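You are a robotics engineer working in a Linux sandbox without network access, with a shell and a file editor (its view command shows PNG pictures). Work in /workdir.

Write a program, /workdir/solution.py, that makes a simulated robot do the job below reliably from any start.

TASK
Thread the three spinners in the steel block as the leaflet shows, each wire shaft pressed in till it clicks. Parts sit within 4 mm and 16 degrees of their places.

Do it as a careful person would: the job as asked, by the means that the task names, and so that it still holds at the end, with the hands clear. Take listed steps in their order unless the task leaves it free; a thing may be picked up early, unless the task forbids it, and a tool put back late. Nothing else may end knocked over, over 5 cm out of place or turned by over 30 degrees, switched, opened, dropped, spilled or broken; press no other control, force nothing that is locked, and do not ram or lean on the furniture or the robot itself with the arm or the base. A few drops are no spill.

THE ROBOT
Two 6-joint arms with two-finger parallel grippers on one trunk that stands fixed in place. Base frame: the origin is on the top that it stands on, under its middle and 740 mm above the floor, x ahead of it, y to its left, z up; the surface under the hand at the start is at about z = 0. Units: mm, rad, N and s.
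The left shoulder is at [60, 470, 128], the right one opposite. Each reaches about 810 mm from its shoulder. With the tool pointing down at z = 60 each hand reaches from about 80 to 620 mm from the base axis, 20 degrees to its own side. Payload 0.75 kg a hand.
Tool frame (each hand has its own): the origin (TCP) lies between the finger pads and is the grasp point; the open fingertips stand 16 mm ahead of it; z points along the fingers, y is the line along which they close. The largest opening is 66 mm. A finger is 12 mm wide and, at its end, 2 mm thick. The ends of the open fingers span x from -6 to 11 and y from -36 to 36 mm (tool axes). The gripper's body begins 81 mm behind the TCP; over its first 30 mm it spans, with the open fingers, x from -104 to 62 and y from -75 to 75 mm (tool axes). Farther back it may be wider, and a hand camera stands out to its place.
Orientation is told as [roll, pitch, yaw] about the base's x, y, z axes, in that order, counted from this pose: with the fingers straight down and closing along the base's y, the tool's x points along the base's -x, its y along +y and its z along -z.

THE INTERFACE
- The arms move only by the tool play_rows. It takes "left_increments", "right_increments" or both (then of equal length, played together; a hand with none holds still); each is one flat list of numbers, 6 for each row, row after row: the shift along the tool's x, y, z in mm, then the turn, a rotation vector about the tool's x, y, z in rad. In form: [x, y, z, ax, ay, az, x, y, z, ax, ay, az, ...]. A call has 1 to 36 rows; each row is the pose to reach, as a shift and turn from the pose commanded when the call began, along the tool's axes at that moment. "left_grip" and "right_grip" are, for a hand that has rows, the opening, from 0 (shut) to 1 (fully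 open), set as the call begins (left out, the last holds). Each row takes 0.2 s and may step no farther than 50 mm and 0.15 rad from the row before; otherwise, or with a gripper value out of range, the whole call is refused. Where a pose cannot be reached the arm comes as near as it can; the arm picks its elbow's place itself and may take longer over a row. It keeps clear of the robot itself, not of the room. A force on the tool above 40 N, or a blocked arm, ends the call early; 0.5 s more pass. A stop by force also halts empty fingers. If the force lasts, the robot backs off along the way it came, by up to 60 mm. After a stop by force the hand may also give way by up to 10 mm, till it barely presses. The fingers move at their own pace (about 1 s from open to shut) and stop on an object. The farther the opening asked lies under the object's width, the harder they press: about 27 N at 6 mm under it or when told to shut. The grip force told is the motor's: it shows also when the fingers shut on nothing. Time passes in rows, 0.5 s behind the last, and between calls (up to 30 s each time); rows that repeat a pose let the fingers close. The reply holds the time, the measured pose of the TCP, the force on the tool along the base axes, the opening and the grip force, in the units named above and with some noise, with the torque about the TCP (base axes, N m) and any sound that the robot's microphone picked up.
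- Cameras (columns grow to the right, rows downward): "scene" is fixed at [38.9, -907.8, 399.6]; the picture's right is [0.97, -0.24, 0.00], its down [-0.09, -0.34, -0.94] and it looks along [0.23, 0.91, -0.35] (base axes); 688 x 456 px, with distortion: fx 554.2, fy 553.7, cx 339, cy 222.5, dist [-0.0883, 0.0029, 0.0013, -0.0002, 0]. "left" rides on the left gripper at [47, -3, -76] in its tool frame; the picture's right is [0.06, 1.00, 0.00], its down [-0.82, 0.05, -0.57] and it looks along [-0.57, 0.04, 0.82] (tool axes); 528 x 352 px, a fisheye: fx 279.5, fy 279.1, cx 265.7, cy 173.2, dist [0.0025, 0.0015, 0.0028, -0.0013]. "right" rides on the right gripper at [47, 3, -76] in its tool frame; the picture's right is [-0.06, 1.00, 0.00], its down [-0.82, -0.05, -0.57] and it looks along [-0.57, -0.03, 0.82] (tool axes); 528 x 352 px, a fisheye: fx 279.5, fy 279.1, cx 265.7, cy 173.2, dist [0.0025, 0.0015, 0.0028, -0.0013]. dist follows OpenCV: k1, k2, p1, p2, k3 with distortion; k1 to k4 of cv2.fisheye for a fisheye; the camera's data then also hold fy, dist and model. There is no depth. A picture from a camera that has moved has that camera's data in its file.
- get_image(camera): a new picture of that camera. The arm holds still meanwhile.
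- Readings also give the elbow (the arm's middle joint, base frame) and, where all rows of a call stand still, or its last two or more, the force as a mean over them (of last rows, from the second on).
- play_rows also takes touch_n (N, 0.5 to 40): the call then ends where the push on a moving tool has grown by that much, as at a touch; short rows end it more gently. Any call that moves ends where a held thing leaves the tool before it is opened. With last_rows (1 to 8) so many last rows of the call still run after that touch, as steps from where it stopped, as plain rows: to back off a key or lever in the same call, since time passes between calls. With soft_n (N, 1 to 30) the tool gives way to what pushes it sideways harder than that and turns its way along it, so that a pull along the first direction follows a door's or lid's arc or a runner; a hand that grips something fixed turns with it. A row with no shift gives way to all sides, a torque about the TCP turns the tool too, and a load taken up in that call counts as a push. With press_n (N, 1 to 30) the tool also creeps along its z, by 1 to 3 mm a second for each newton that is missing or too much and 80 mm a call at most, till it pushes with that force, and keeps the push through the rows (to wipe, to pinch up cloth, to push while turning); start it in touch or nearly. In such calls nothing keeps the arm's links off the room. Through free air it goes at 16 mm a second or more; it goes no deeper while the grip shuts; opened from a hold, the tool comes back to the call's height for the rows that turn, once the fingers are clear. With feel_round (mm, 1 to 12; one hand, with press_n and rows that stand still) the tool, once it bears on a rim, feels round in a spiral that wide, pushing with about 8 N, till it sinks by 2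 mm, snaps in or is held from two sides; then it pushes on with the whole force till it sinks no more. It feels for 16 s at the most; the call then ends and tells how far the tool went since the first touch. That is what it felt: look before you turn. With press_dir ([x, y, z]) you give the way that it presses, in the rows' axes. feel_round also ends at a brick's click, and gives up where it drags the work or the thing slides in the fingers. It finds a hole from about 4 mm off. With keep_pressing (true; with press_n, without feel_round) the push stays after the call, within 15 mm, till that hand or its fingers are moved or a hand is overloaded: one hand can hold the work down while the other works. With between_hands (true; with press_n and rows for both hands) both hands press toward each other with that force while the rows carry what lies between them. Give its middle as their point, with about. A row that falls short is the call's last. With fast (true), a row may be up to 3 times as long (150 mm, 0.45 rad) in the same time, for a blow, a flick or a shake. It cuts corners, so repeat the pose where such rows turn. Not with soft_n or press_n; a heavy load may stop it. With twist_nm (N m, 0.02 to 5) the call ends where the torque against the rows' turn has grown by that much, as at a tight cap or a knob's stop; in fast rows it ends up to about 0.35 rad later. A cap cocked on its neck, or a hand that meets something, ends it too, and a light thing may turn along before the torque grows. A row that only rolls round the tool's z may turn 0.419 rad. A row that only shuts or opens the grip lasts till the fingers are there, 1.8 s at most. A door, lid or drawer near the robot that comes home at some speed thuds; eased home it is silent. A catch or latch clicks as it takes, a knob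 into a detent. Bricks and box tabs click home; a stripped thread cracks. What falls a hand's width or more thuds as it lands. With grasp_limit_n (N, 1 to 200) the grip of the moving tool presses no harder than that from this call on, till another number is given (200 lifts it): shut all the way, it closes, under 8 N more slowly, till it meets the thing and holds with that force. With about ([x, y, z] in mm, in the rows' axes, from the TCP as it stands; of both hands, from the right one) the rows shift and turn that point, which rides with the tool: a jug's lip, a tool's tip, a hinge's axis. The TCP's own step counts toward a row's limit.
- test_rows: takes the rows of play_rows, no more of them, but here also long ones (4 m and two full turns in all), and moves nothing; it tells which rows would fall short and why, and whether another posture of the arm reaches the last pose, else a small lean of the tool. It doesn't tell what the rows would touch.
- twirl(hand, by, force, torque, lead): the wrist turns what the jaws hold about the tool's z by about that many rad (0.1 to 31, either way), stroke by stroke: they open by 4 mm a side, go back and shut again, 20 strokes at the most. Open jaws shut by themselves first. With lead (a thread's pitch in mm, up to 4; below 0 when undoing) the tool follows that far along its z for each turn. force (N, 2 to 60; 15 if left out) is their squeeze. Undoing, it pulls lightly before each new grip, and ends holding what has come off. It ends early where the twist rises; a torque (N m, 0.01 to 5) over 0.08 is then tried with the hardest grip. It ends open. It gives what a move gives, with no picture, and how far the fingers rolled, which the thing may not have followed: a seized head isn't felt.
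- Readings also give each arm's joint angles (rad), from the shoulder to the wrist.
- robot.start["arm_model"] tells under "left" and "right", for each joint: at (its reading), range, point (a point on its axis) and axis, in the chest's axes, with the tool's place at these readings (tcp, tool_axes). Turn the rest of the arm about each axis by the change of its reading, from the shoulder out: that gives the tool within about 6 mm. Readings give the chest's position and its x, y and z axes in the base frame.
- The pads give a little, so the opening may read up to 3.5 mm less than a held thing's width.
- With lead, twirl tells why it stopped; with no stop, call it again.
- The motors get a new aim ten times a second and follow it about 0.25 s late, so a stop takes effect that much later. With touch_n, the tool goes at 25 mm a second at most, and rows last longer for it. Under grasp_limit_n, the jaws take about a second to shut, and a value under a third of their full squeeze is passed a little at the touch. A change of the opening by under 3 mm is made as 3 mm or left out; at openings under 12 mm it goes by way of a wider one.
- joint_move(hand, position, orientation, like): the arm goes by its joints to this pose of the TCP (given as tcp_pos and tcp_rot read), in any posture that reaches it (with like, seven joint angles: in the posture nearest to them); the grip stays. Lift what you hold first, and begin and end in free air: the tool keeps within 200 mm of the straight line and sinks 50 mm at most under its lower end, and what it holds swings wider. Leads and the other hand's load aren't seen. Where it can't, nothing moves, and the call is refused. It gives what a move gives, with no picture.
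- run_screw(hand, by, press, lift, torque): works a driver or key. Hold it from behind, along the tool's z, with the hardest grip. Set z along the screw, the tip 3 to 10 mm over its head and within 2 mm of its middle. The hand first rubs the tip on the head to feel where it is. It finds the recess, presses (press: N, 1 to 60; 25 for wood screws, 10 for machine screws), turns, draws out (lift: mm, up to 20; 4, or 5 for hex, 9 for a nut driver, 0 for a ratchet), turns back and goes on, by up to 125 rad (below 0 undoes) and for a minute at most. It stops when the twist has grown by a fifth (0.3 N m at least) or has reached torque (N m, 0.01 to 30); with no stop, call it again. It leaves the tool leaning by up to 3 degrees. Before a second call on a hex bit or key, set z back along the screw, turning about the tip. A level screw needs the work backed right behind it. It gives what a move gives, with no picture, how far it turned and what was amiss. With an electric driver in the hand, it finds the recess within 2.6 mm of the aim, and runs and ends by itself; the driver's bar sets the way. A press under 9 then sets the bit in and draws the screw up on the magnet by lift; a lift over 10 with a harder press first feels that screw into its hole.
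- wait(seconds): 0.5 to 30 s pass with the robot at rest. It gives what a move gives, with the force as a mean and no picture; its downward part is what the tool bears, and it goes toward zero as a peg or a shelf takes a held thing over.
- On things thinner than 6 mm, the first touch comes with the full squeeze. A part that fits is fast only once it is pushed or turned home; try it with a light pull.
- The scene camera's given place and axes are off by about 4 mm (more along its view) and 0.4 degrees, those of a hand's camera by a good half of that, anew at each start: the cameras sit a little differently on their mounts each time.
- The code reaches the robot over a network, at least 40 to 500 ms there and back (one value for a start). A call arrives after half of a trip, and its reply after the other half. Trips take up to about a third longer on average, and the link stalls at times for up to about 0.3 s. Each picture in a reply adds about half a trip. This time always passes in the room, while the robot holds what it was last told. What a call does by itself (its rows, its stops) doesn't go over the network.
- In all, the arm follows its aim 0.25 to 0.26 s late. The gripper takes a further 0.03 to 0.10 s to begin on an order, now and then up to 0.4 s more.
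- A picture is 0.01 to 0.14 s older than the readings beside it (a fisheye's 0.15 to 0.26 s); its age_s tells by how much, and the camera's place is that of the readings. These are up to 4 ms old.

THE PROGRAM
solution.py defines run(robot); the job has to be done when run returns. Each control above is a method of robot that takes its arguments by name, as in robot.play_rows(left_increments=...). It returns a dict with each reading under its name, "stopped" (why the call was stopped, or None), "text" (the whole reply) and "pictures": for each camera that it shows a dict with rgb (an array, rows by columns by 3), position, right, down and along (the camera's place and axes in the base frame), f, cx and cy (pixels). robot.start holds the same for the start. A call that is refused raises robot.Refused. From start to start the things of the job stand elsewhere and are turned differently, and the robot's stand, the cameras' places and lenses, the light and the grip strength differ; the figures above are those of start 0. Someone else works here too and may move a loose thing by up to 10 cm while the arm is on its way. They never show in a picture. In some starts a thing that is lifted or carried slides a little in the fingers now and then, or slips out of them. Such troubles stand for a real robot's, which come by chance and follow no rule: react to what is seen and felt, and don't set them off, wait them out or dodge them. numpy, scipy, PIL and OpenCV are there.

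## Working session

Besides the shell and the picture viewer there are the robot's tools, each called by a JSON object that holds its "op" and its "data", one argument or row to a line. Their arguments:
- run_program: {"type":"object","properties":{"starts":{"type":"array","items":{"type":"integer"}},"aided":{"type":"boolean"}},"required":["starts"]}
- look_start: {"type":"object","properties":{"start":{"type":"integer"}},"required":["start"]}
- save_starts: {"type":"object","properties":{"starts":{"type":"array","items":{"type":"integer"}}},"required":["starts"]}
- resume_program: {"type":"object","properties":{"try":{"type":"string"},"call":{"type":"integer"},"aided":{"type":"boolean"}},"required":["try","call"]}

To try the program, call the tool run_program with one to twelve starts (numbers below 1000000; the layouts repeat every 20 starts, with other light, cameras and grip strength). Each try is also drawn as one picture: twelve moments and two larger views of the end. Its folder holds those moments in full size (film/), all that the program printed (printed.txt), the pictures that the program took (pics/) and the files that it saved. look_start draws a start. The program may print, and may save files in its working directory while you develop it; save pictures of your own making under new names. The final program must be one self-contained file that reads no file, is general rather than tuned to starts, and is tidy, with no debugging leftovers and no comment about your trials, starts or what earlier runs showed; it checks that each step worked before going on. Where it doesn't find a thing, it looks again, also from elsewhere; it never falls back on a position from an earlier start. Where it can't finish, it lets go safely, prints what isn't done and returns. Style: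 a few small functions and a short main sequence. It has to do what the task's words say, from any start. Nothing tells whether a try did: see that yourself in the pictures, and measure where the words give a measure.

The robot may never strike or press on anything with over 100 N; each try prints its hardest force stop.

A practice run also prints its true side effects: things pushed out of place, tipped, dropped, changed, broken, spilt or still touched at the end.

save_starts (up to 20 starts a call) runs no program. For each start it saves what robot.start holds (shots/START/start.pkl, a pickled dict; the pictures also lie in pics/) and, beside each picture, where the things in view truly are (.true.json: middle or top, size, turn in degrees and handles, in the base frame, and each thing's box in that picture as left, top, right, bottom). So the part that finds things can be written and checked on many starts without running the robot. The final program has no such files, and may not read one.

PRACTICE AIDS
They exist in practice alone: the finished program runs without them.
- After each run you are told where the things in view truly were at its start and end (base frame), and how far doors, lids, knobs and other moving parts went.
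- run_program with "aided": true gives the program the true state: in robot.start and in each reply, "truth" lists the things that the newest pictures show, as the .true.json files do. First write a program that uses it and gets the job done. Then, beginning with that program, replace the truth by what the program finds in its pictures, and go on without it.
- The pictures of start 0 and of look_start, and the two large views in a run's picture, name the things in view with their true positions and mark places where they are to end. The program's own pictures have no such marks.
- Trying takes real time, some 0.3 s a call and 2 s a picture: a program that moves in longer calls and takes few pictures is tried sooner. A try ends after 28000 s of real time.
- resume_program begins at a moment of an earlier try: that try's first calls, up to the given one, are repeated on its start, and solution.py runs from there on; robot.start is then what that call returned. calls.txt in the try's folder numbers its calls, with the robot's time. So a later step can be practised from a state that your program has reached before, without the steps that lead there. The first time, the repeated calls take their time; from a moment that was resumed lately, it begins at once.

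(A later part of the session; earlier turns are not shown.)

```bash
cd /workdir && cat src/62_finding* src/66_plan* src/60_survey*
```

```text
# ---------------------------------------------------------------- finding things in the survey's pictures

CELL = 3.0
GROUND = np.mgrid[60:570:CELL, -560:580:CELL].transpose(1, 2, 0)


def from_above(views, height, materials):
    """For each material, a map of how much the pictures agree that it is there at this height."""
    points = np.dstack([GROUND, np.full(GROUND.shape[:2], height)])
    sums, total = np.zeros((len(materials),) + GROUND.shape[:2]), 0.3
    for view in views:
        where = view.pixels(points).astype(np.float32)
        colours = cv2.remap(view.balanced(), where[..., 0], where[..., 1], cv2.INTER_LINEAR)
        weight = cv2.remap(view.uncovered(), where[..., 0], where[..., 1], cv2.INTER_NEAREST) * np.minimum(
            (view.p[2] - height) / np.linalg.norm(points - view.p, axis=-1) + 0.1, 1) ** 4
        sums += [weight * belief(colours, m) for m in materials]
        total = total + weight
    return dict(zip(materials, sums / total))


def pattern_pose(maps, pattern, headings):
    """Where a pattern of patches (material, x range, y range, weight) fits the maps best: position and axes."""
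    grid, best = np.mgrid[-168:169:CELL, -168:169:CELL].transpose(1, 2, 0), []
    for R in about(2, np.radians(headings)):
        x, y = np.moveaxis(grid @ R[:2, :2], -1, 0)
        kernels = {material: 0 for material, *_ in pattern}
        for material, xs, ys, weight in pattern:
            patch = (x > xs[0]) & (x < xs[1]) & (y > ys[0]) & (y < ys[1])
            kernels[material] += patch * weight / patch.sum()
        score = sum(cv2.filter2D(maps[m], -1, k, borderType=cv2.BORDER_CONSTANT) for m, k in kernels.items())
        best.append((score.max(), np.r_[GROUND.reshape(-1, 2)[score.argmax()], 0], R))
    return max(best, key=lambda b: b[0])[1:]


def marks(colour, x):
    """The hole and the coloured label of one station of the block."""
    return [Piece(lathe((4.8, BLOCK_TOP)) + [x, 0, 0], 'hole', 24, faces=UP),
            Piece(grid((x - 25, x + 25), (-27, -19), BLOCK_TOP + 0.4), colour, 40, faces=UP)]


STATIONS = {'purple': -95.0, 'green': 0.0, 'orange': 95.0}
BLOCK_TOP, BOARD_TOP, RACK_TOP = 22.0, 12.0, 30.0
BLOCK = Shape('block', 'steel', [Piece(grid((-130, 130), (-30, 30), (0, BLOCK_TOP)), 'steel', 60, 0.15)]
              + [piece for station in STATIONS.items() for piece in marks(*station)])
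BOARD = Shape('board', 'wooden', [Piece(grid((-110, 110), (-100, 100), (0, BOARD_TOP)), 'wood', 120, 0.3),
                                  Piece(grid((-107, -95), (-45, 45), BOARD_TOP), 'white', 60, faces=UP)])
# x, y and top of the pegs on the left and on the right board, and the places in the rack.
PEGS = {-1: [(x, y, top) for x, top in ((5, 70), (-70, 32)) for y in (-62, 0, 62)],
        1: [(55, y, 78) for y in (-62, 0, 62)] + [(-18, y, 30) for y in (-46, 0, 46)] + [(-70, y, 30) for y in (-69, -23, 23, 69)]}
RACK = [(85.0, y, RACK_TOP) for y in (-62, 0, 62)]


def find_board(views, wood, side):
    own = {'wood': wood * (GROUND[..., 1] * side < 0)}
    pattern = [('wood', (-110, 110), (-100, 100), 2.4), ('wood', (-122, 122), (-112, 112), -2.0)]
    guess = Sighting(BOARD, *pattern_pose(own, pattern, np.arange(-44, 45, 4)))
    return fit(guess, best_views(views, guess.middle, 12), swivel=(1e-3, 1e-3, 0.05))


def find_block(views, before=None):
    pattern = [(colour, (x - 25 - rim, x + 25 + rim), (-27 - rim, -19 + rim), weight)
               for colour, x in STATIONS.items() for rim, weight in ((0, 1.0), (9, -1.0))]
    guess = Sighting(BLOCK, *pattern_pose(from_above(views, BLOCK_TOP, list(STATIONS)), pattern, np.arange(0, 360, 4)))
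    fits = [fit(g, best_views(views, g.middle, 12), swivel=(1e-3, 1e-3, 0.05)) for g in (guess, before) if g]
    return max(fits, key=lambda s: s.match)


def find_leaflet(spots):
    """The slab that the leaflet on its stand fills, from the spots of the calibration that lie on it."""
    spots = spots[(spots[:, 0] > 400) & (spots[:, 2] > 20) & (abs(spots[:, 1]) < 400)]
    rows = np.c_[spots[:, 1:], np.ones(len(spots))]
    plane = least_squares(lambda c: rows @ c - spots[:, 0], [0, 0.57, 480], loss='cauchy').x
    back = unit([1, -plane[0], -plane[1]])
    along = unit(np.cross(UP, back))
    on_it = spots[abs(rows @ plane - spots[:, 0]) < 3]
    y = np.percentile(on_it[:, 1], [0.5, 99.5]).mean()
    return Slab(np.array([plane[0] * y + plane[2], y, 0]) + 100 * back, np.c_[back, along, np.cross(back, along)], (102, 215, 330))


def blobs(maps, radius, count):
    """The middles of the strongest round patches of this radius, in maps of one material at several heights."""
    strength = np.array([cv2.GaussianBlur(m, (0, 0), radius / CELL / 1.6) - cv2.GaussianBlur(m, (0, 0), radius / CELL * 1.3)
                         for m in maps.values()])
    best, height = strength.max(0), np.array(list(maps))[strength.argmax(0)]
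    peaks = (best == ndimage.maximum_filter(best, int(radius / CELL) * 2 + 1)) & (best > 0.02)
    return np.c_[GROUND[peaks], height[peaks]][np.argsort(-best[peaks])][:count]


def find_parts(bench, shapes, known):
    """The best sightings of these shapes (one for each entry) in the last survey, off the known things."""
    materials = sorted({shape.pieces[0].material for shape in shapes} | {'brass'})
    maps, found = {h: from_above(bench.views, h, materials) for h in (8.0, 19.0, 28.0, 40.0)}, []

    def vacant(points):
        return all(thing.depth_of(np.atleast_2d(points)).max() < -1.5 for thing in known + found)

    def showing(point):
        return best_views(bench.views, point, walls=bench.walls())

    for shape in sorted(set(shapes), key=lambda s: (s.kind == 'bead', s is SILVER, s is WEIGHT, str(s))):
        main = shape.pieces[0]
        points = blobs({h: m[main.material] for h, m in maps.items()}, np.ptp(main.points[:, 1]) / 2, 60)
        points = [p for p in points if bench.likely(shape, p) and vacant(p) and len(showing(p)) > 1]
        spare = (7 if shape is SILVER else 3) + len(bench.absent)
        tried = [identify(shape, p, showing(p)) for p in points[:shapes.count(shape) + spare]]
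        for thing in bench.loose:
            if thing.shape is shape and len(showing(thing.middle)) > 1:
                tried.append(best_fit([thing], showing(thing.middle), shift=2.0, swivel=0.03, blurs=(2, 1.5, 1, 1)))
                tried[-1].score *= 1.3
        for seen in sorted(tried, key=lambda s: -s.score * bench.likely(shape, s.middle + 3 * UP)):
            cores = seen.at([piece.points.mean(0) for piece in shape.pieces if piece.hull])
            wanted = sum(other.shape is shape for other in found) < shapes.count(shape)
            if wanted and seen.score > 0.05 and vacant(cores) and bench.admits(seen):
                found.append(seen)
    return found


# ---------------------------------------------------------------- choosing grasps and postures

class Site:
    """Where a kind of thing can be held: its width there, the ends of the line on which the pads touch, and a cost."""

    def __init__(self, width, low, high, cost=0.0, force=200.0):
        self.width, self.touch, self.cost, self.force = width, np.linspace(low, high, 6), cost, force
        self.middle = self.touch.mean(0)


SITES = {'wire': [Site(7.5, 4 * UP, 4 * UP)],
         'skirt': [Site(15.0, 37 * UP, 46 * UP), Site(29.6, 8 * UP, 14 * UP, 6.0, 8.0)],
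         'weight': [Site(14.0, 5 * UP, 12 * UP)],
         'bead': [Site(13.0, 6 * UP, 6 * UP)],
         'blade': [Site(8.0, 2 * UP, 11 * UP), Site(32.1, (18.7, 0, -15.7), (19.8, 0, -18.5), 4.0, 12.0)]}
# The height on each kind's axis that has to meet the hole or the wire's tip.
MOUTH = {'wire': EYE_END, 'skirt': 34.0, 'weight': 0.0, 'bead': 0.0, 'blade': 0.0}
# How far above a threaded thing's foot the next one comes to rest.
HEIGHT = {'wire': 4.0, 'skirt': 48.0, 'weight': 26.0, 'bead': 12.0, 'blade': 12.0}
# How far above its seat a thing may well be let go: a wire has to be pressed, and a blade cants on the wire and sticks.
FREE_FALL = {'wire': 0.5, 'blade': 2.0}


class Held(Sighting):
    """A thing in a hand, told in the tool's frame; its anchor is where it was when last known to have moved."""

    def __init__(self, thing, site, anchor=None):
        super().__init__(thing.shape, thing.p, thing.R)
        self.site, self.anchor = site, anchor or self

    def tool_pose(self, foot, axes):
        """The TCP and the tool's axes that put the thing in this pose."""
        R = axes @ self.R.T
        return foot - R @ self.p, R

    def load(self):
        """A few points spread over the thing."""
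        points = self.balls[:, :3] if self.shape is not WIRE else np.vstack([self.balls[:, :3], self.at(EYE_END * UP)])
        return points[np.unique(points // 9, axis=0, return_index=True)[1]]


def seat_of(bench, colour, below=None):
    """Where the foot of the next thing at this station is to end, or of the one with so many things below it."""
    stack, hole = bench.stacks[colour][:below], bench.hole(colour)
    return np.r_[(stack[0].p if stack else hole)[:2], hole[2] + 3 + sum(HEIGHT[thing.shape.kind] for thing in stack)]


def entry_of(bench, colour):
    """The point that the mouth of the next thing at this station has to pass."""
    stack, hole = bench.stacks[colour], bench.hole(colour)
    return np.r_[stack[0].p[:2], hole[2] + 3 + WIRE_TIP] if stack else hole


def room_cost(room, q, opening, least=-2.5):
    """The cost of how little room each posture leaves; infinite where there is too little."""
    fine, cost = room.hand.arm.allows(q, 0.06), np.full(len(q), np.inf)
    if fine.any():
        front, rest = room.gaps(q[fine], opening)
        cost[fine] = np.where((front > least) & (rest > 4), short_of(front, 3.0, 1.6) + short_of(rest, 14, 6), np.inf)
    return cost


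def descents(bench, room, colour, held, headings):
    """For each heading of a held thing over its station: a cost, and how far above its seat the hand has to let go."""
    kind, arm = held.shape.kind, room.hand.arm
    seat, entry = seat_of(bench, colour), entry_of(bench, colour)
    fall = entry[2] - seat[2] - MOUTH[kind]
    above = np.r_[fall + max(MOUTH[kind], 0) + 20, np.maximum(fall - 7, 0) * np.array([1, 0.7, 0.45, 0.25, 0.12]), 3, 1]
    q = arm.inverse(*held.tool_pose((seat + above[:, None] * UP)[:, None], about(2, headings)))
    costs = np.full(q.shape[:2], np.inf)
    for k in range(len(above)):
        going = np.isfinite(costs[k - 1]) & (abs(q[k] - q[k - 1]).max(1) < 1.2) if k else np.ones(len(headings), bool)
        costs[k, going] = room_cost(room, q[k, going], held.site.width + 3, -0.5) + arm.strain(q[k, going]) * (1 if k < 2 else 0.3)
    total = np.maximum.accumulate(np.nan_to_num(costs, nan=np.inf, posinf=np.inf))[1:] + above[1:, None] / FREE_FALL.get(kind, 12.0)
    return total.min(0), above[1:][total.argmin(0)]


def heading_error(bench, heading):
    return wrap(heading - bench.block.heading - BLADE_HEADING)


def best_descent(bench, room, colour, held, step=6):
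    """The cost, the thing's heading and the height of letting go for the best way to bring it down at its station."""
    headings = np.radians(np.arange(0, 360, step)) - heading_error(bench, 0.0)
    costs, above = descents(bench, room, colour, held, headings)
    if held.shape.kind == 'blade':
        off = abs(heading_error(bench, headings))
        costs = costs + 0.8 * (off > 0.01) + 0.3 * off
    return costs.min(), headings[costs.argmin()], above[costs.argmin()]


def holds(shape, site):
    """Ways to hold a shape at a site: the TCP and the tool's axes in its frame, a cost, and groups of like ways.

    A wire is held with a corner of the fingertips just above its flange, to press on it there.
    """
    sides = np.arange(0, 360, 10) if shape.kind != 'blade' else (0, 180) if site.cost else np.r_[-40:41:10, 140:221:10]
    if shape is WIRE:
        lean, side, z = grid(np.radians((-50, -45, 45, 50, 55)), np.radians(sides), 16).T
        x = np.where(lean > 0, 8.0, -3.5)
    else:
        lean, side, x, z = grid(np.radians(np.arange(-170, 181, 10)), np.radians(sides), (-5.5, -3, 0, 2.5, 5, 7.5, 10), (8, 10.5, 12.5, 14.5)).T
    R, pad, middle = tool_axes(side, lean), np.c_[x, 0 * x, z], site.middle
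    on_pad = pad[:, None] + (site.touch - middle) @ R
    firm = np.clip(np.minimum(7.25 - abs(on_pad[..., 0] - 2.25), 16 - on_pad[..., 2]) / 5, 0, 1).mean(1)
    cost = site.cost + (shape.kind == 'blade') * 8 * np.sin(side) ** 2
    if shape is not WIRE:
        cost += np.where(firm > 0.15, 5 * (1 - firm) ** 2, np.inf)
    return middle - apply(R, pad), R, cost, lean + 10 * (shape.kind == 'blade') * (np.cos(side) < 0)


def threading_cost(bench, hand, colour):
    """Rates a way of holding a thing by how well it can be seen and brought down at this station."""
    room = bench.room(hand)

    def cost(held):
        lean = np.arctan2(-held.axis[0], -held.axis[2])
        if abs(lean) > 1.95 or (held.shape.kind == 'blade' and held.site.cost):
            return np.inf
        sight = 0.5 * (lean - 0.5) ** 2 + short_of(1.2, lean, 0.3) if lean > 0 else 0.4 + 1.2 * min(-2 * lean, 1) + 0.3 * lean ** 2
        return sight + best_descent(bench, room, colour, held, 15)[0]
    return cost


class Grasp:
    def __init__(self, hand, thing, site, p, R, opening, cost):
        self.hand, self.thing, self.site, self.p, self.R, self.opening, self.cost = hand, thing, site, p, R, opening, cost


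def plan_grasp(bench, hand, thing, onward, near=None, limit=np.inf):
    """The best grasp of a thing that costs less than the limit, or None.

    onward rates each way of holding it for what is to follow; near are tool axes to keep to.
    """
    arm, room, others, best = hand.arm, bench.room(hand), bench.room(hand, but=thing), None
    room.sunk = others.sunk = np.clip(-room.to_slabs(thing.at(thing.shape.points)).min(), 0, 3)
    if thing.shape.kind != 'blade' and thing.axis[2] < 0.99:
        level = unit(np.cross(UP, thing.axis))
        thing.R = np.c_[np.cross(level, thing.axis), level, thing.axis]
    for site in SITES[thing.shape.kind]:
        local_p, local_R, cost, group = holds(thing.shape, site)
        p, R = thing.at(local_p), thing.R @ local_R
        q = arm.inverse(p, R)
        cost = cost + arm.strain(q) + 6 * R[:, 2, 1] ** 2 + 0.4 * R[:, 2, 0] ** 2
        for missed in bench.missed:
            cost += 4 * (np.linalg.norm(p - missed.p, axis=1) < 12) * (abs(R[..., 1] @ missed.R[:, 1]) > 0.9)
        if near is not None:
            cost += np.minimum(4 * np.linalg.norm(rotvec(R @ near.T), axis=1), 1.0)
        cost[~(arm.allows(q, 0.08) & (R[:, 2, 2] < -0.3) & (cost < limit))] = np.inf
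        for lift in (25, 50, 75):
            cost[~arm.allows(arm.inverse(p + lift * UP, R), 0.03)] = np.inf
        for value in np.unique(group[np.isfinite(cost)]):
            k = np.flatnonzero(group == value)[cost[group == value].argmin()]
            cost[group == value] += onward(Held(thing.in_frame(p[k], R[k]), site))
        order = np.argsort(cost)
        for first in range(0, len(order), 150):
            some = order[first:first + 150]
            some = some[cost[some] < limit]
            if not len(some):
                break
            own = ((thing.balls[:, :3] - p[some, None]) @ R[some]).astype(np.float32)
            gap = np.min([solid.gap(own, site.width + 2).min(1) for solid in GRIPPER], 0)
            cost[some] += short_of(gap, 0.2, 0.4)
            some = some[cost[some] < limit]
            shut = room_cost(others, q[some], site.width)
            for slack, extra in ((13.0, 0.0), (8.0, 0.8)):
                total = cost[some] + extra + approach_cost(room, p[some], R[some], site.width + slack, shut.copy())
                if total.min(initial=np.inf) < limit:
                    k, limit = some[total.argmin()], total.min()
                    best = Grasp(hand, thing, site, p[k], R[k], site.width + slack, limit)
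    return best


def approach_cost(room, p, R, opening, worst):
    """The cost of the tightest place on the way along the fingers to each pose, or the worst cost so far."""
    for back in (0, 8, 16, 26):
        going = np.isfinite(worst)
        q = room.hand.arm.inverse(p[going] - back * R[going, :, 2], R[going])
        worst[going] = np.maximum(worst[going], room_cost(room, q, opening))
    return worst


def likeness(eyes, others):
    """A cost for each pair of eyes that look at the origin from about the same side."""
    a, b = unit(eyes), unit(np.reshape(others, (-1, 3)))
    round_it = abs(np.outer(a[:, 0], b[:, 1]) - np.outer(a[:, 1], b[:, 0]))
    return short_of(cdist(a, b), 0.55, 0.15) + short_of(round_it, 0.25, 0.1)


def viewing_costs(room, points, p, R, taken):
    """Joint angles for these tool poses, and how poorly, unsafely and as in the pictures taken each shows some points."""
    hand, (eye, axes), middle = room.hand, room.hand.mount(), points.mean(0)
    q, load = hand.arm.inverse(p, R), hand.held and hand.held.load()
    local = (points - p[:, None]) @ R - eye
    rays, away = unit(local), np.linalg.norm(local, axis=-1)
    seen = (abs(hand.lens.pixels(local @ axes) - hand.lens.centre) < [235, 155]).all(-1)
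    seen &= np.min([finger.hit(eye, rays, hand.opening, 2.0) for finger in FINGERS], 0) > away
    if load is not None:
        seen &= (((load - eye) ** 2).sum(1) - (rays @ (load - eye).T) ** 2).min(-1) > (LOAD_RADIUS + 3) ** 2
    hidden, gap = 1 - seen.mean(1), room.room_at(q, hand.opening, load)
    cost = 4 * hidden + 10 * hidden ** 2 + away.mean(1) / 50 + short_of(gap, 14, 4.5) + hand.arm.strain(q)
    cost += 0.3 * likeness(p + R @ eye - middle, [view.p - middle for view in taken]).max(1, initial=0)
    if not (gap > 5).any():
        raise Stopped('no place to look from')
    return q, np.where(gap > 5, cost, np.inf)


def viewpoints_beside(room, points, p, R, taken, count=2):
    """Postures near a pose and with much its axes, from which some points are seen from different sides."""
    aside = unit(R[:, 1] * [1, 1, 0])
    offsets = grid(np.arange(-60, 61, 20), np.arange(-48, 49, 12), (-30, -15, 0, 15, 35, 60, 100), (0, 0.35, 0.7))
    places, axes = p + offsets[:, :3] @ np.array([np.cross(aside, UP), aside, UP]), R @ about(1, offsets[:, 3])
    q, cost = viewing_costs(room, points, places, axes, taken)
    cost = cost + np.linalg.norm(offsets[:, :3], axis=1) / 70 + 3 * offsets[:, 3]
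    eyes = places + axes @ room.hand.mount()[0] - points.mean(0)
    alike = likeness(eyes, eyes)
    chosen = list(np.unravel_index((cost[:, None] + cost + alike).argmin(), alike.shape))
    while len(chosen) < count:
        chosen.append(np.argmin(cost + 0.5 * alike[chosen].sum(0)))
    return sorted(q[chosen], key=lambda q: np.linalg.norm(q - room.hand.joints))


def side_view(room, thing, taken):
    """A tool pose near the present posture for a picture of a thing from a new side."""
    heading, lean, y, z = grid(np.radians(np.arange(0, 360, 15)), np.radians((20, 35, 50)), (-10, 10), (38, 60)).T
    R = tool_axes(heading, lean)
    p = thing.middle - apply(R, np.c_[0 * y + 15, y, z])
    q, cost = viewing_costs(room, few(thing.balls), p, R, taken)
    best = np.argmin(cost + np.linalg.norm(np.nan_to_num(q) - room.hand.joints, axis=1) + (lean - 0.8) ** 2)
    return p[best], R[best]


def few(balls):
    return balls[::len(balls) // 25 + 1, :3]


# ---------------------------------------------------------------- the survey of the table

SURVEY_HEIGHT = 240.0
# x, y, heading and lean (degrees) of the right hand; the left hand's poses are their mirror images.
SURVEY_POSES = [(300, -60, 60, 15), (170, -10, 10, 5), (200, -70, -30, 35), (320, -40, -90, -15), (430, -70, -70, -20),
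                (430, -150, -100, 5), (430, -250, -70, -30), (330, -280, 0, 0), (440, -170, 20, 60), (180, -160, 20, 15),
                (290, -430, 60, 25), (420, -330, 140, 15), (440, -380, 100, -15), (220, -410, 10, -5)]


def parked(hand):
    return hand.arm.inverse(np.array([260.0, -400.0 * hand.side, 280.0]), tool_axes(0.0))


def survey_postures(hand, poses):
    x, y, heading, lean = poses.T
    places = np.c_[x, y * hand.side, np.full(len(x), SURVEY_HEIGHT)]
    return hand.arm.inverse(places, tool_axes(np.radians(heading * hand.side), np.radians(lean)))


def survey(hands, variant=0):
    """Pictures of the whole table from well above the tallest things; each variant but 0 takes them from other places."""
    views, slabs = [], [Slab((300, 0, 0), np.eye(3), (300, 600, 180))]
    scatter = np.random.default_rng(variant).uniform(-1, 1, (len(SURVEY_POSES), 4)) * (45, 45, 25, 10) * (variant > 0)
    for hand, other in (hands, hands[::-1]):
        Room(hand, other, slabs=slabs).travel(parked(hand))
    for hand, other in (hands, hands[::-1]):
        room = Room(hand, other, slabs=slabs)
        plain, varied = (survey_postures(hand, poses) for poses in (np.array(SURVEY_POSES), SURVEY_POSES + scatter))
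        fine = hand.arm.allows(varied) & (room.room_at(varied, hand.opening) > 22)
        views += room.pictures_from(np.where(fine[:, None], varied, plain))
        room.travel(parked(hand))
    return views
```

```bash
cd /workdir && cat src/55_shapes*
```

```text
# ---------------------------------------------------------------- what the things look like

# Mean and spread of log brightness, log red/green and log green/blue, with the table as the grey of 125.
MATERIALS = {
    'grey': ((-0.10, 0.00, 0.00), (0.35, 0.03, 0.035)),
    'wood': ((0.02, 0.17, 0.31), (0.28, 0.035, 0.07)),
    'white': ((0.40, 0.02, 0.03), (0.18, 0.03, 0.045)),
    'black': ((-0.90, 0.07, 0.09), (0.32, 0.07, 0.11)),
    'brass': ((-0.32, 0.25, 0.77), (0.38, 0.06, 0.17)),
    'purple': ((-0.45, 0.30, -0.57), (0.40, 0.08, 0.17)),
    'green': ((-0.64, -0.28, 0.90), (0.42, 0.11, 0.25)),
    'orange': ((-0.66, 0.66, 0.68), (0.42, 0.11, 0.22)),
    'red': ((-0.50, 0.93, 0.14), (0.32, 0.19, 0.10)),
    'yellow': ((-0.06, 0.14, 1.05), (0.25, 0.035, 0.22)),
}


def colour_features(rgb):
    red, green, blue = np.moveaxis(np.log((rgb + 8.0) / 133), -1, 0)
    return np.stack([(red + green + blue) / 3, red - green, green - blue], -1)


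def belief_tables():
    """For each material, how sure a colour (in steps of 4) is to be of it."""
    grid = colour_features(np.mgrid[2:256:4, 2:256:4, 2:256:4].reshape(3, -1).T)
    odds = {name: (1 + (((grid - mean) / spread) ** 2).sum(1) / 8) ** -5.5 / np.prod(spread)
            for name, (mean, spread) in MATERIALS.items()}
    total = sum(odds.values())
    tables = {name: (o / total).astype(np.float32) for name, o in odds.items()}
    tables['steel'] = tables['grey'] + tables['white'] + 0.5 * tables['black']
    tables['silver'], tables['pearl'] = 0.3 * tables['grey'] + tables['white'], tables['white']
    return tables


BELIEF = belief_tables()
# In the shade these are as grey as the room, and only a faint edge round a smooth inside tells them.
PALE = ('silver', 'pearl')


def belief(rgb, material, shade=1.0):
    """How sure each colour is to be of a material that may be so many times darker than in the open."""
    steps = [np.clip(rgb * gain, 0, 255).astype(np.int32) >> 2 for gain in {1.0, shade ** 0.5, shade}]
    return np.max([BELIEF[material][(s[..., 0] << 12) + (s[..., 1] << 6) + s[..., 2]] for s in steps], 0)


class Piece:
    """A convex piece of a thing, and at how many spots its outline is looked for.

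    A piece that faces one way is a mark on the surface; one of two points is a thin line.
    """

    def __init__(self, points, material, spots, weight=1.0, faces=None):
        self.points, self.material, self.spots = np.asarray(points, float), material, spots
        self.weight, self.faces = weight, faces
        self.hull = ConvexHull(self.points) if faces is None and len(points) > 2 else None

    def skin(self):
        """Small balls all over its surface."""
        if len(self.points) == 2:
            return rod(*self.points, 1.0, 3.0)
        corners = self.points[self.hull.simplices]
        points = np.linspace(corners, np.roll(corners, 1, 1), 12).reshape(-1, 3)
        points = points[np.unique(points // 4.5, axis=0, return_index=True)[1]]
        return np.c_[points, np.full(len(points), 0.5)]


def lathe(*profile):
    """Points of a body that is round about z, from (radius, height) pairs."""
    angle = np.arange(24) * np.pi / 12
    return np.vstack([np.c_[r * np.cos(angle + k / 8), r * np.sin(angle + k / 8), np.full(24, z)]
                      for k, (r, z) in enumerate(profile)])


def holes(height):
    return [Piece(lathe((2.0, z)), 'hole', 10, 0.5, faces) for z, faces in ((height - 0.5, UP), (0.5, -UP))]


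def spoon():
    """Points of the blade's egg-shaped lens; it hangs toward +x."""
    ring, angle = np.repeat([1.0, 0.75, -0.75], 40), np.tile(np.arange(40) * np.pi / 20, 3)
    along, across = abs(ring) * np.cos(angle), abs(ring) * np.sin(angle)
    flat = np.c_[1.8 * np.sign(ring) * np.sqrt(1 - ring ** 2), 16.05 * across * (1 + 0.21 * along), -22.9 * (1 + along)]
    return flat @ about(1, -0.39).T + [8.87, 0, 8.3]


class Shape:
    """A kind of thing: its pieces in its own frame, whose z runs up the hole from the lower mouth."""

    def __init__(self, kind, colour, pieces):
        self.kind, self.colour, self.pieces = kind, colour, pieces
        self.points = np.vstack([piece.points for piece in pieces])
        self.middle = (pieces[0].points.min(0) + pieces[0].points.max(0)) / 2
        self.sure_score = 0.36 if pieces[0].material in PALE else 0.17 if kind == 'wire' else 0.25
        self.balls = np.vstack([np.zeros((0, 4))] + [piece.skin() for piece in pieces if piece.faces is None])

    def __str__(self):
        return f'{self.colour} {self.kind}'


def bead(colour):
    height, material = np.linspace(-6, 6, 11), 'pearl' if colour == 'white' else colour
    return Shape('bead', colour, [Piece(lathe(*zip(np.sqrt(6.6 ** 2 - height ** 2), height + 6)), material, 32)] + holes(12))


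def skirt(colour):
    return Shape('skirt', colour, [Piece(lathe((15.4, 2.3), (15.1, 11), (12.2, 23), (7.9, 34)), colour, 48, 0.2),
                                   Piece(lathe((7.35, 34), (7.35, 46.5), (6.4, 48)), colour, 32)] + holes(48)[:1])


def blade(colour):
    return Shape('blade', colour, [Piece(spoon(), 'brass' if colour == 'gold' else 'silver', 60),
                                   Piece(lathe((3.9, 0), (3.9, 11.8)), 'brass', 28)] + holes(11.8))


WEIGHT = Shape('weight', 'brass', [Piece(lathe((5.6, 0), (6.55, 2), (6.8, 6), (6.75, 12.5), (5.9, 19.4), (3.7, 25.3)), 'brass', 44)] + holes(25.3))
WIRE_TIP, EYE_END = 141.0, -17.0
WIRE = Shape('wire', 'steel', [Piece(lathe((3.6, 0), (3.6, 39.5)), 'steel', 40, 0.5), Piece(lathe((6, -3), (6, 0)), 'brass', 24),
                               Piece(lathe((3.9, 39.5), (1.3, 43.5)), 'brass', 16),
                               Piece([(0, 0, 46), (0, 0, WIRE_TIP)], 'steel', 30)])


# ---------------------------------------------------------------- fitting a shape's outline to pictures

FAN = np.stack([f(np.arange(48) * np.pi / 24) for f in (np.cos, np.sin)], 1)


def outline(shape, eyes):
    """Spots on a shape's outline as seen from these eyes (in its frame), their outward normals and their weights."""
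    ahead = unit(unit(shape.points - eyes[:, None]).mean(1))
    aside = unit(np.cross(ahead, [0.31, 0.52, 0.8]))
    fan = FAN @ np.stack([aside, np.cross(ahead, aside)], 1)
    each = np.arange(len(eyes))[:, None]

    def flat(points):
        rays = points - eyes[:, None]
        return rays / np.maximum(rays @ ahead[..., None], 1.0)

    spots, normals, limits = [], [], []
    for piece in shape.pieces:
        reach = flat(piece.points) @ flip(fan)
        corners = piece.points[reach.argmax(1)]
        sides = np.roll(corners, -1, 1) - corners
        length = np.linalg.norm(flat(corners + sides) - flat(corners), axis=-1) + 1e-12
        ends = length.cumsum(1)
        at = (np.arange(piece.spots) + 0.5) / piece.spots * ends[:, -1:]
        k = (at[..., None] > ends[:, None]).sum(-1)
        spots.append(corners[each, k] + sides[each, k] * (1 - (ends[each, k] - at) / length[each, k])[..., None])
        normals.append(unit(np.cross(sides[each, k], spots[-1] - eyes[:, None])))
        limits.append(reach.max(1)[:, None] + 0.002)
    weights = []
    for piece, on_piece in zip(shape.pieces, spots):
        reach = flat(on_piece) @ flip(fan)
        weight = np.full(on_piece.shape[:2], piece.weight)
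        if piece.faces is not None:
            weight *= unit(eyes[:, None] - on_piece) @ piece.faces > 0.3
        for other, limit in zip(shape.pieces, limits):
            if other is not piece and other.hull:
                if piece.faces is None or not np.isclose(other.points[:, 2], piece.points[0, 2], atol=0.6).any():
                    weight *= ~(reach < limit).all(-1)
        weights.append(weight)
    return np.concatenate(spots, 1), np.concatenate(normals, 1), np.concatenate(weights, 1)


def edge_signs(piece, colours, shade):
    """How much each step (of 0.6 pixels) along the normals looks like this piece's outline, from 0 to 1."""
    bright = colours[..., 4:-4, :].mean(-1) + 30
    if len(piece.points) == 2:
        colours = ndimage.uniform_filter1d(colours, 3, axis=1)
        left, right = (colours[..., 4:-4, :] - colours[..., s, :] for s in (slice(None, -8), slice(8, None)))
        ridge = np.sqrt(np.maximum((left * right).sum(-1), 0)) / bright
        return ridge ** 2 / (ridge ** 2 + 0.15 ** 2)
    change = colours[..., 5:-3, :] - colours[..., 3:-5, :]
    if piece.material == 'hole':
        edge = np.maximum(change.mean(-1), 0) / bright
        return edge ** 2 / (edge ** 2 + 0.15 ** 2)
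    edge, pale = np.linalg.norm(change, axis=-1) / bright, piece.material in PALE
    own = belief(colours, 'steel' if pale else piece.material, shade)
    inside, outside = (own[..., :-8] + own[..., 2:-6]) / 2, 0 if pale else (own[..., 8:] + own[..., 6:-2]) / 2
    return edge ** 2 / (edge ** 2 + (0.08 if pale else 0.15) ** 2) * (0.12 + 0.88 * inside) * (1 - 0.7 * outside)


def read_outline(shape, p, R, views, blur, grown, pivot):
    """For each spot of the outline: pose lever, how far out the edge seems (pixels), its trust, its weight, its match."""
    eyes = (np.array([v.p for v in views]) - p) @ R
    spots, normals, weights = outline(shape, eyes)
    pixel = np.linalg.norm(spots - eyes[:, None], axis=-1, keepdims=True) / 280
    reach = int(blur * 2.4 / 0.6) + 1
    steps = 0.6 * np.arange(-reach - 4, reach + 5)
    colours, seen = [], []
    for view, at, out in zip(views, p + spots @ R.T, normals * pixel @ R.T):
        start = view.pixels(at)
        where = (start[:, None] + (steps + grown)[:, None] * (view.pixels(at + out) - start)[:, None]).astype(np.float32)
        colours.append(cv2.remap(view.balanced(), where[..., 0], where[..., 1], cv2.INTER_LINEAR))
        seen.append(cv2.remap(view.uncovered(), where[..., 0], where[..., 1], cv2.INTER_NEAREST))
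    colours, seen, steps = np.array(colours, np.float32), np.array(seen, bool), steps[4:-4]
    parts = np.split(colours, np.cumsum([piece.spots for piece in shape.pieces])[:-1], 1)
    signs = np.concatenate([edge_signs(*pair, views[0].shade) for pair in zip(shape.pieces, parts)], 1) * seen[..., 4:-4]
    weights = weights * seen[..., reach + 2:reach + 7].all(-1)
    odds = signs ** 2 * np.exp(-0.5 * (steps / blur) ** 2) + 1e-9
    total = odds.sum(-1)
    mean = odds @ steps / total
    sharp = np.clip(1 - (odds @ steps ** 2 / total - mean ** 2) / blur ** 2, 0.4, 1)
    levers = np.concatenate([normals, np.cross(spots - pivot, normals)], -1) / pixel
    match = signs[..., reach - 1:reach + 2].max(-1)
    return levers, mean / sharp, sharp * total / (total + 0.03 * blur), weights, match


class Sighting:
    """A shape's pose, with how well it matches the pictures and how well they pin it down."""

    def __init__(self, shape, p, R):
        self.shape, self.p, self.R = shape, np.array(p, float), np.array(R, float)
        self.match, self.score, self.spread = 0.0, 0.0, np.full(6, np.inf)

    def at(self, local):
        return self.p + np.asarray(local, float) @ self.R.T

    def depth_of(self, points):
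        """How far inside the thing each point lies; below zero outside."""
        local = np.c_[(points - self.p) @ self.R, np.ones(len(points))]
        return np.max([-(local @ piece.hull.equations.T).max(1) for piece in self.shape.pieces if piece.hull], 0)

    def in_frame(self, p, R):
        """The same pose, told in the frame (p, R)."""
        return Sighting(self.shape, (self.p - p) @ R, R.T @ self.R)

    def from_frame(self, p, R):
        return Sighting(self.shape, p + R @ self.p, R @ self.R)

    @property
    def balls(self):
        return np.c_[self.at(self.shape.balls[:, :3]), self.shape.balls[:, 3]]

    @property
    def middle(self):
        return self.at(self.shape.middle)

    @property
    def axis(self):
        return self.R[:, 2]

    @property
    def heading(self):
        return np.arctan2(self.R[1, 0], self.R[0, 0])


def fit(guess, views, shift=8.0, swivel=0.4, blurs=(4, 3, 2, 1.5, 1, 1, 1), axes=np.eye(3), pivot=None):
    """The pose near a guess at which the outline meets the edges in the pictures.

    shift and swivel tell how far off the guess may be, along and about the given axes through the pivot.
    """
    shape, pivot = guess.shape, guess.shape.middle if pivot is None else pivot
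    place, R, grown, own = guess.at(pivot), guess.R, 0.0, guess.R.T @ axes
    prior = block_diag(*(own / np.square(leeway) @ own.T for leeway in (shift, swivel)), 0.3 ** -2)
    for blur in blurs:
        levers, offsets, trust, weights, match = read_outline(shape, place - R @ pivot, R, views, blur, grown, pivot)
        levers = np.concatenate([levers, np.ones_like(levers[..., :1])], -1).reshape(-1, 7)
        weighted = levers.T * (trust * weights).ravel() / blur ** 2
        normal = weighted @ levers + prior
        moved = np.r_[(place - guess.at(pivot)) @ guess.R, rotvec(guess.R.T @ R), grown]
        step = np.linalg.solve(normal, weighted @ offsets.ravel() - prior @ moved)
        place, R, grown = place + R @ step[:3], R @ turn(step[3:6]), grown + step[6]
    found = Sighting(shape, place - R @ pivot, R)
    found.match = (match * weights).sum() / (weights.sum() + 2)
    found.spread = np.sqrt(np.diag(np.linalg.inv(normal)))[:6]
    return found


def share_of(material, points, views, shade=1.0):
    """The share of these points (a set for each picture) that show this material."""
    beliefs = []
    for view, own in zip(views, points):
        where = view.pixels(own)[None].astype(np.float32)
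        clear = cv2.remap(view.uncovered(), where, None, cv2.INTER_NEAREST) > 0
        beliefs.extend(belief(cv2.remap(view.balanced(), where, None, cv2.INTER_LINEAR)[clear], material, shade))
    return (np.sum(beliefs) + 0.3) / (len(beliefs) + 1)


def smoothness(seen, rims, views):
    """The share of the spokes of a sighting's main piece along which the brightness changes only gently."""
    middle, gentle = seen.shape.pieces[0].points.mean(0), []
    for view, rim in zip(views, rims):
        where = view.pixels(seen.at(middle + np.linspace(0.1, 0.8, 15)[:, None, None] * (rim - middle))).astype(np.float32)
        steps = abs(np.diff(np.log(cv2.remap(view.balanced(), where, None, cv2.INTER_LINEAR).mean(-1) + 30), axis=0))
        clear = cv2.remap(view.uncovered(), where, None, cv2.INTER_NEAREST).all(0)
        gentle.extend(np.exp(-(steps.max(0) / 0.09) ** 2)[clear])
    return (np.sum(gentle) + 0.5) / (len(gentle) + 1)


def contrast(seen, views):
    """How well a sighting's pieces are filled with their colours, and what lies round the main piece is not."""
    spots, normals, weights = outline(seen.shape, (np.array([v.p for v in views]) - seen.p) @ seen.R)
    main, filled = seen.shape.pieces[0], []
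    for piece, rim in zip(seen.shape.pieces, np.split(spots, np.cumsum([p.spots for p in seen.shape.pieces]), 1)):
        if piece.hull:
            middle = piece.points.mean(0)
            inner = seen.at(middle + np.hstack([0.3 * (rim - middle), 0.7 * (rim - middle)]))
            filled.append(share_of('steel' if piece.material in PALE else piece.material, inner, views, views[0].shade))
    fill = np.prod(filled) ** (1 / len(filled))
    if seen.shape.kind == 'blade':
        sleeve_in_sight = weights[:, main.spots:main.spots + seen.shape.pieces[1].spots].mean()
        fill *= min(0.6 + 1.3 * sleeve_in_sight, 1)
    if main.material in PALE:
        return fill * smoothness(seen, spots[:, :main.spots], views)
    round_it = main.material != 'steel' and share_of(main.material, seen.at(spots + 3 * normals)[:, :main.spots], views)
    return fill * (1 - round_it)


def best_fit(guesses, views, **options):
    """Of the fits that start from these guesses, the one whose outline and colours agree best with the pictures."""
    fits = [fit(guess, views, **options) for guess in guesses]
    for seen in fits:
        seen.score = seen.match * contrast(seen, views)
    return max(fits, key=lambda s: s.score)


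def line_profile(view, points, offsets):
    """The sideways direction, and how clearly a thin line shows at these offsets (mm) beside an upright row of points."""
    aside = unit(np.cross(points[0] - view.p, UP))
    flank = max(1.1, np.linalg.norm(points[0] - view.p) / 100)
    where = [view.pixels(points[:, None] + (offsets + d)[:, None] * aside).astype(np.float32) for d in (0, -flank, flank)]
    line, left, right = (cv2.blur(cv2.remap(view.balanced(), w, None, cv2.INTER_LINEAR).astype(np.float32), (1, 7)) for w in where)
    seen = np.min([cv2.erode(cv2.remap(view.uncovered(), w, None, cv2.INTER_NEAREST), np.ones((7, 1))) for w in where], 0)
    ridge = np.sqrt(np.maximum(((line - left) * (line - right)).sum(-1), 0)) / (line.mean(-1) + 30)
    return aside, (seen * ridge / (ridge + 0.06)).sum(0) / (seen.sum(0) + 8)


def find_line(views, low, high, leeway):
    """How far an upright wire stands from where it is expected, and in how many pictures it shows there."""
    offsets, shifts = np.arange(-8, 8.01, 0.1), grid(np.arange(-5, 5.1, 0.2), np.arange(-5, 5.1, 0.2), 0)
    profiles = [line_profile(view, np.linspace(low, high, 60), offsets) for view in views]
    score = sum(np.interp(shifts @ aside, offsets, profile) for aside, profile in profiles)
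    best = shifts[np.argmax(score - 0.03 * (shifts ** 2).sum(1) / leeway ** 2)]
    normal, pull, count = np.eye(3) / leeway ** 2, np.zeros(3), 0
    for aside, profile in profiles:
        near = abs(offsets - best @ aside) < 0.9
        peak = np.maximum(profile - 0.5 * (profile[near].max() + np.median(profile)), 0) * near
        if profile[near].max() > np.median(profile) + 0.1:
            normal, pull = normal + np.outer(aside, aside) / 0.2 ** 2, pull + aside * (peak @ offsets / peak.sum()) / 0.2 ** 2
            count += 1
    return np.linalg.solve(normal, pull), count


# The tilts (degrees, about the thing's y) at which each kind comes to rest, and the headings tried for each.
RESTS = {'bead': [(0, 1)], 'weight': [(0, 1), (90, 8)], 'skirt': [(0, 1), (100, 8)], 'blade': [(-48, 10), (116, 10)],
         'wire': [(90, 24)]}


def best_views(views, point, count=7, walls=()):
    """The nearest pictures that show this point, clear of the fingers and of some slabs."""
    def shows(view):
        way = unit(view.p - point)
        return ((abs(view.pixels(point) - view.lens.centre) < [250, 162]).all() and np.isinf(view.to_fingers(-way[None], 2.0))[0]
                and all(wall.gap(point + np.arange(8, 80, 4.0)[:, None] * way).min() > 0 for wall in walls))
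    return sorted(filter(shows, views), key=lambda v: np.linalg.norm(v.p - point))[:count]


def identify(shape, point, views):
    """The best pose of a shape whose middle is near this point, however it may lie."""
    pixel = np.mean([np.linalg.norm(v.p - point) for v in views]) / 280
    coarse = np.maximum(np.array([5.0, 4.0, 3.0, 2.0]) / pixel * np.ptp(shape.pieces[0].points, axis=0).max() / 45, 2)
    poses = [about(2, 2 * np.pi * k / count) @ about(1, np.radians(tilt))
             for tilt, count in RESTS[shape.kind] for k in range(count)]
    swivel = 0.01 if shape.kind == 'bead' else 0.4
    rough = [fit(Sighting(shape, point - R @ shape.middle, R), views, swivel=swivel, blurs=[*coarse, 1.5]) for R in poses]
    tipped = abs(np.arccos(np.clip([[s.axis[2], R[2, 2]] for s, R in zip(rough, poses)], -1, 1)) @ [1, -1])
    best = np.argsort([-s.match for s in rough] / (1 + (tipped / 0.7) ** 4))[:4]
    return best_fit([rough[k] for k in best], views, swivel=swivel, blurs=(2, 2, 1.5, 1, 1, 1))


def find_on_wire(shape, seat, heights, views):
    """The best pose of a shape on the upright line through this seat, with its foot near one of these heights."""
    options = dict(shift=(1, 1, 4), swivel=(0.05, 0.05, 0.01) if shape.kind != 'blade' else (0.025, 0.025, 0.2), pivot=6 * UP)
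    guesses = [Sighting(shape, np.r_[seat[:2], z], R) for z in heights
               for R in about(2, np.radians(np.arange(0, 360, 20 if shape.kind == 'blade' else 360)))]
    rough = sorted((fit(guess, views, blurs=(7, 5, 3, 2), **options) for guess in guesses), key=lambda s: -s.match)
    return best_fit(rough[:10], views, blurs=(2, 1.5, 1, 1), **options)


def grain(view, points):
    """The fine pattern of light and dark that a picture shows at a sheet of points; nil where it is covered."""
    where = view.pixels(points).astype(np.float32)
    clear = cv2.erode(cv2.remap(view.uncovered(), where, None, cv2.INTER_NEAREST), np.ones((3, 3))).astype(np.float32)
    bright = np.log(cv2.remap(view.balanced(), where, None, cv2.INTER_LINEAR).mean(-1) + 10).astype(np.float32)
    fine, coarse = (cv2.GaussianBlur(bright * clear, (0, 0), s) / (cv2.GaussianBlur(clear, (0, 0), s) + 1e-3) for s in (0.9, 3.5))
    return np.tanh((fine - coarse) / 0.03) * clear


def has_come_along(before, after, board, point):
    """Whether the part of a board round this point has moved with the hand from one picture to the other."""
    sheet = np.r_[point[:2], BOARD_TOP] + grid(np.arange(-75, 76, 1.5), np.arange(-75, 76, 1.5), 0).reshape(101, 101, 3)
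    first = grain(before, sheet) * (Slab(board.p, board.R, (114, 104, 50)).gap(sheet) < 0)
    seconds = [grain(after, sheet + share * (after.tool_p - before.tool_p)) * (first != 0) for share in (0, 0.6, 0.8, 1)]
    alike = [(first * second).sum() / np.sqrt((first ** 2 * (second != 0)).sum() * (second ** 2).sum() + 100) for second in seconds]
    note('  along', np.array(alike) * 100)  #D
    return seconds[0].any() and max(alike[1:]) > max(alike[0], 0.1) + 0.1
```

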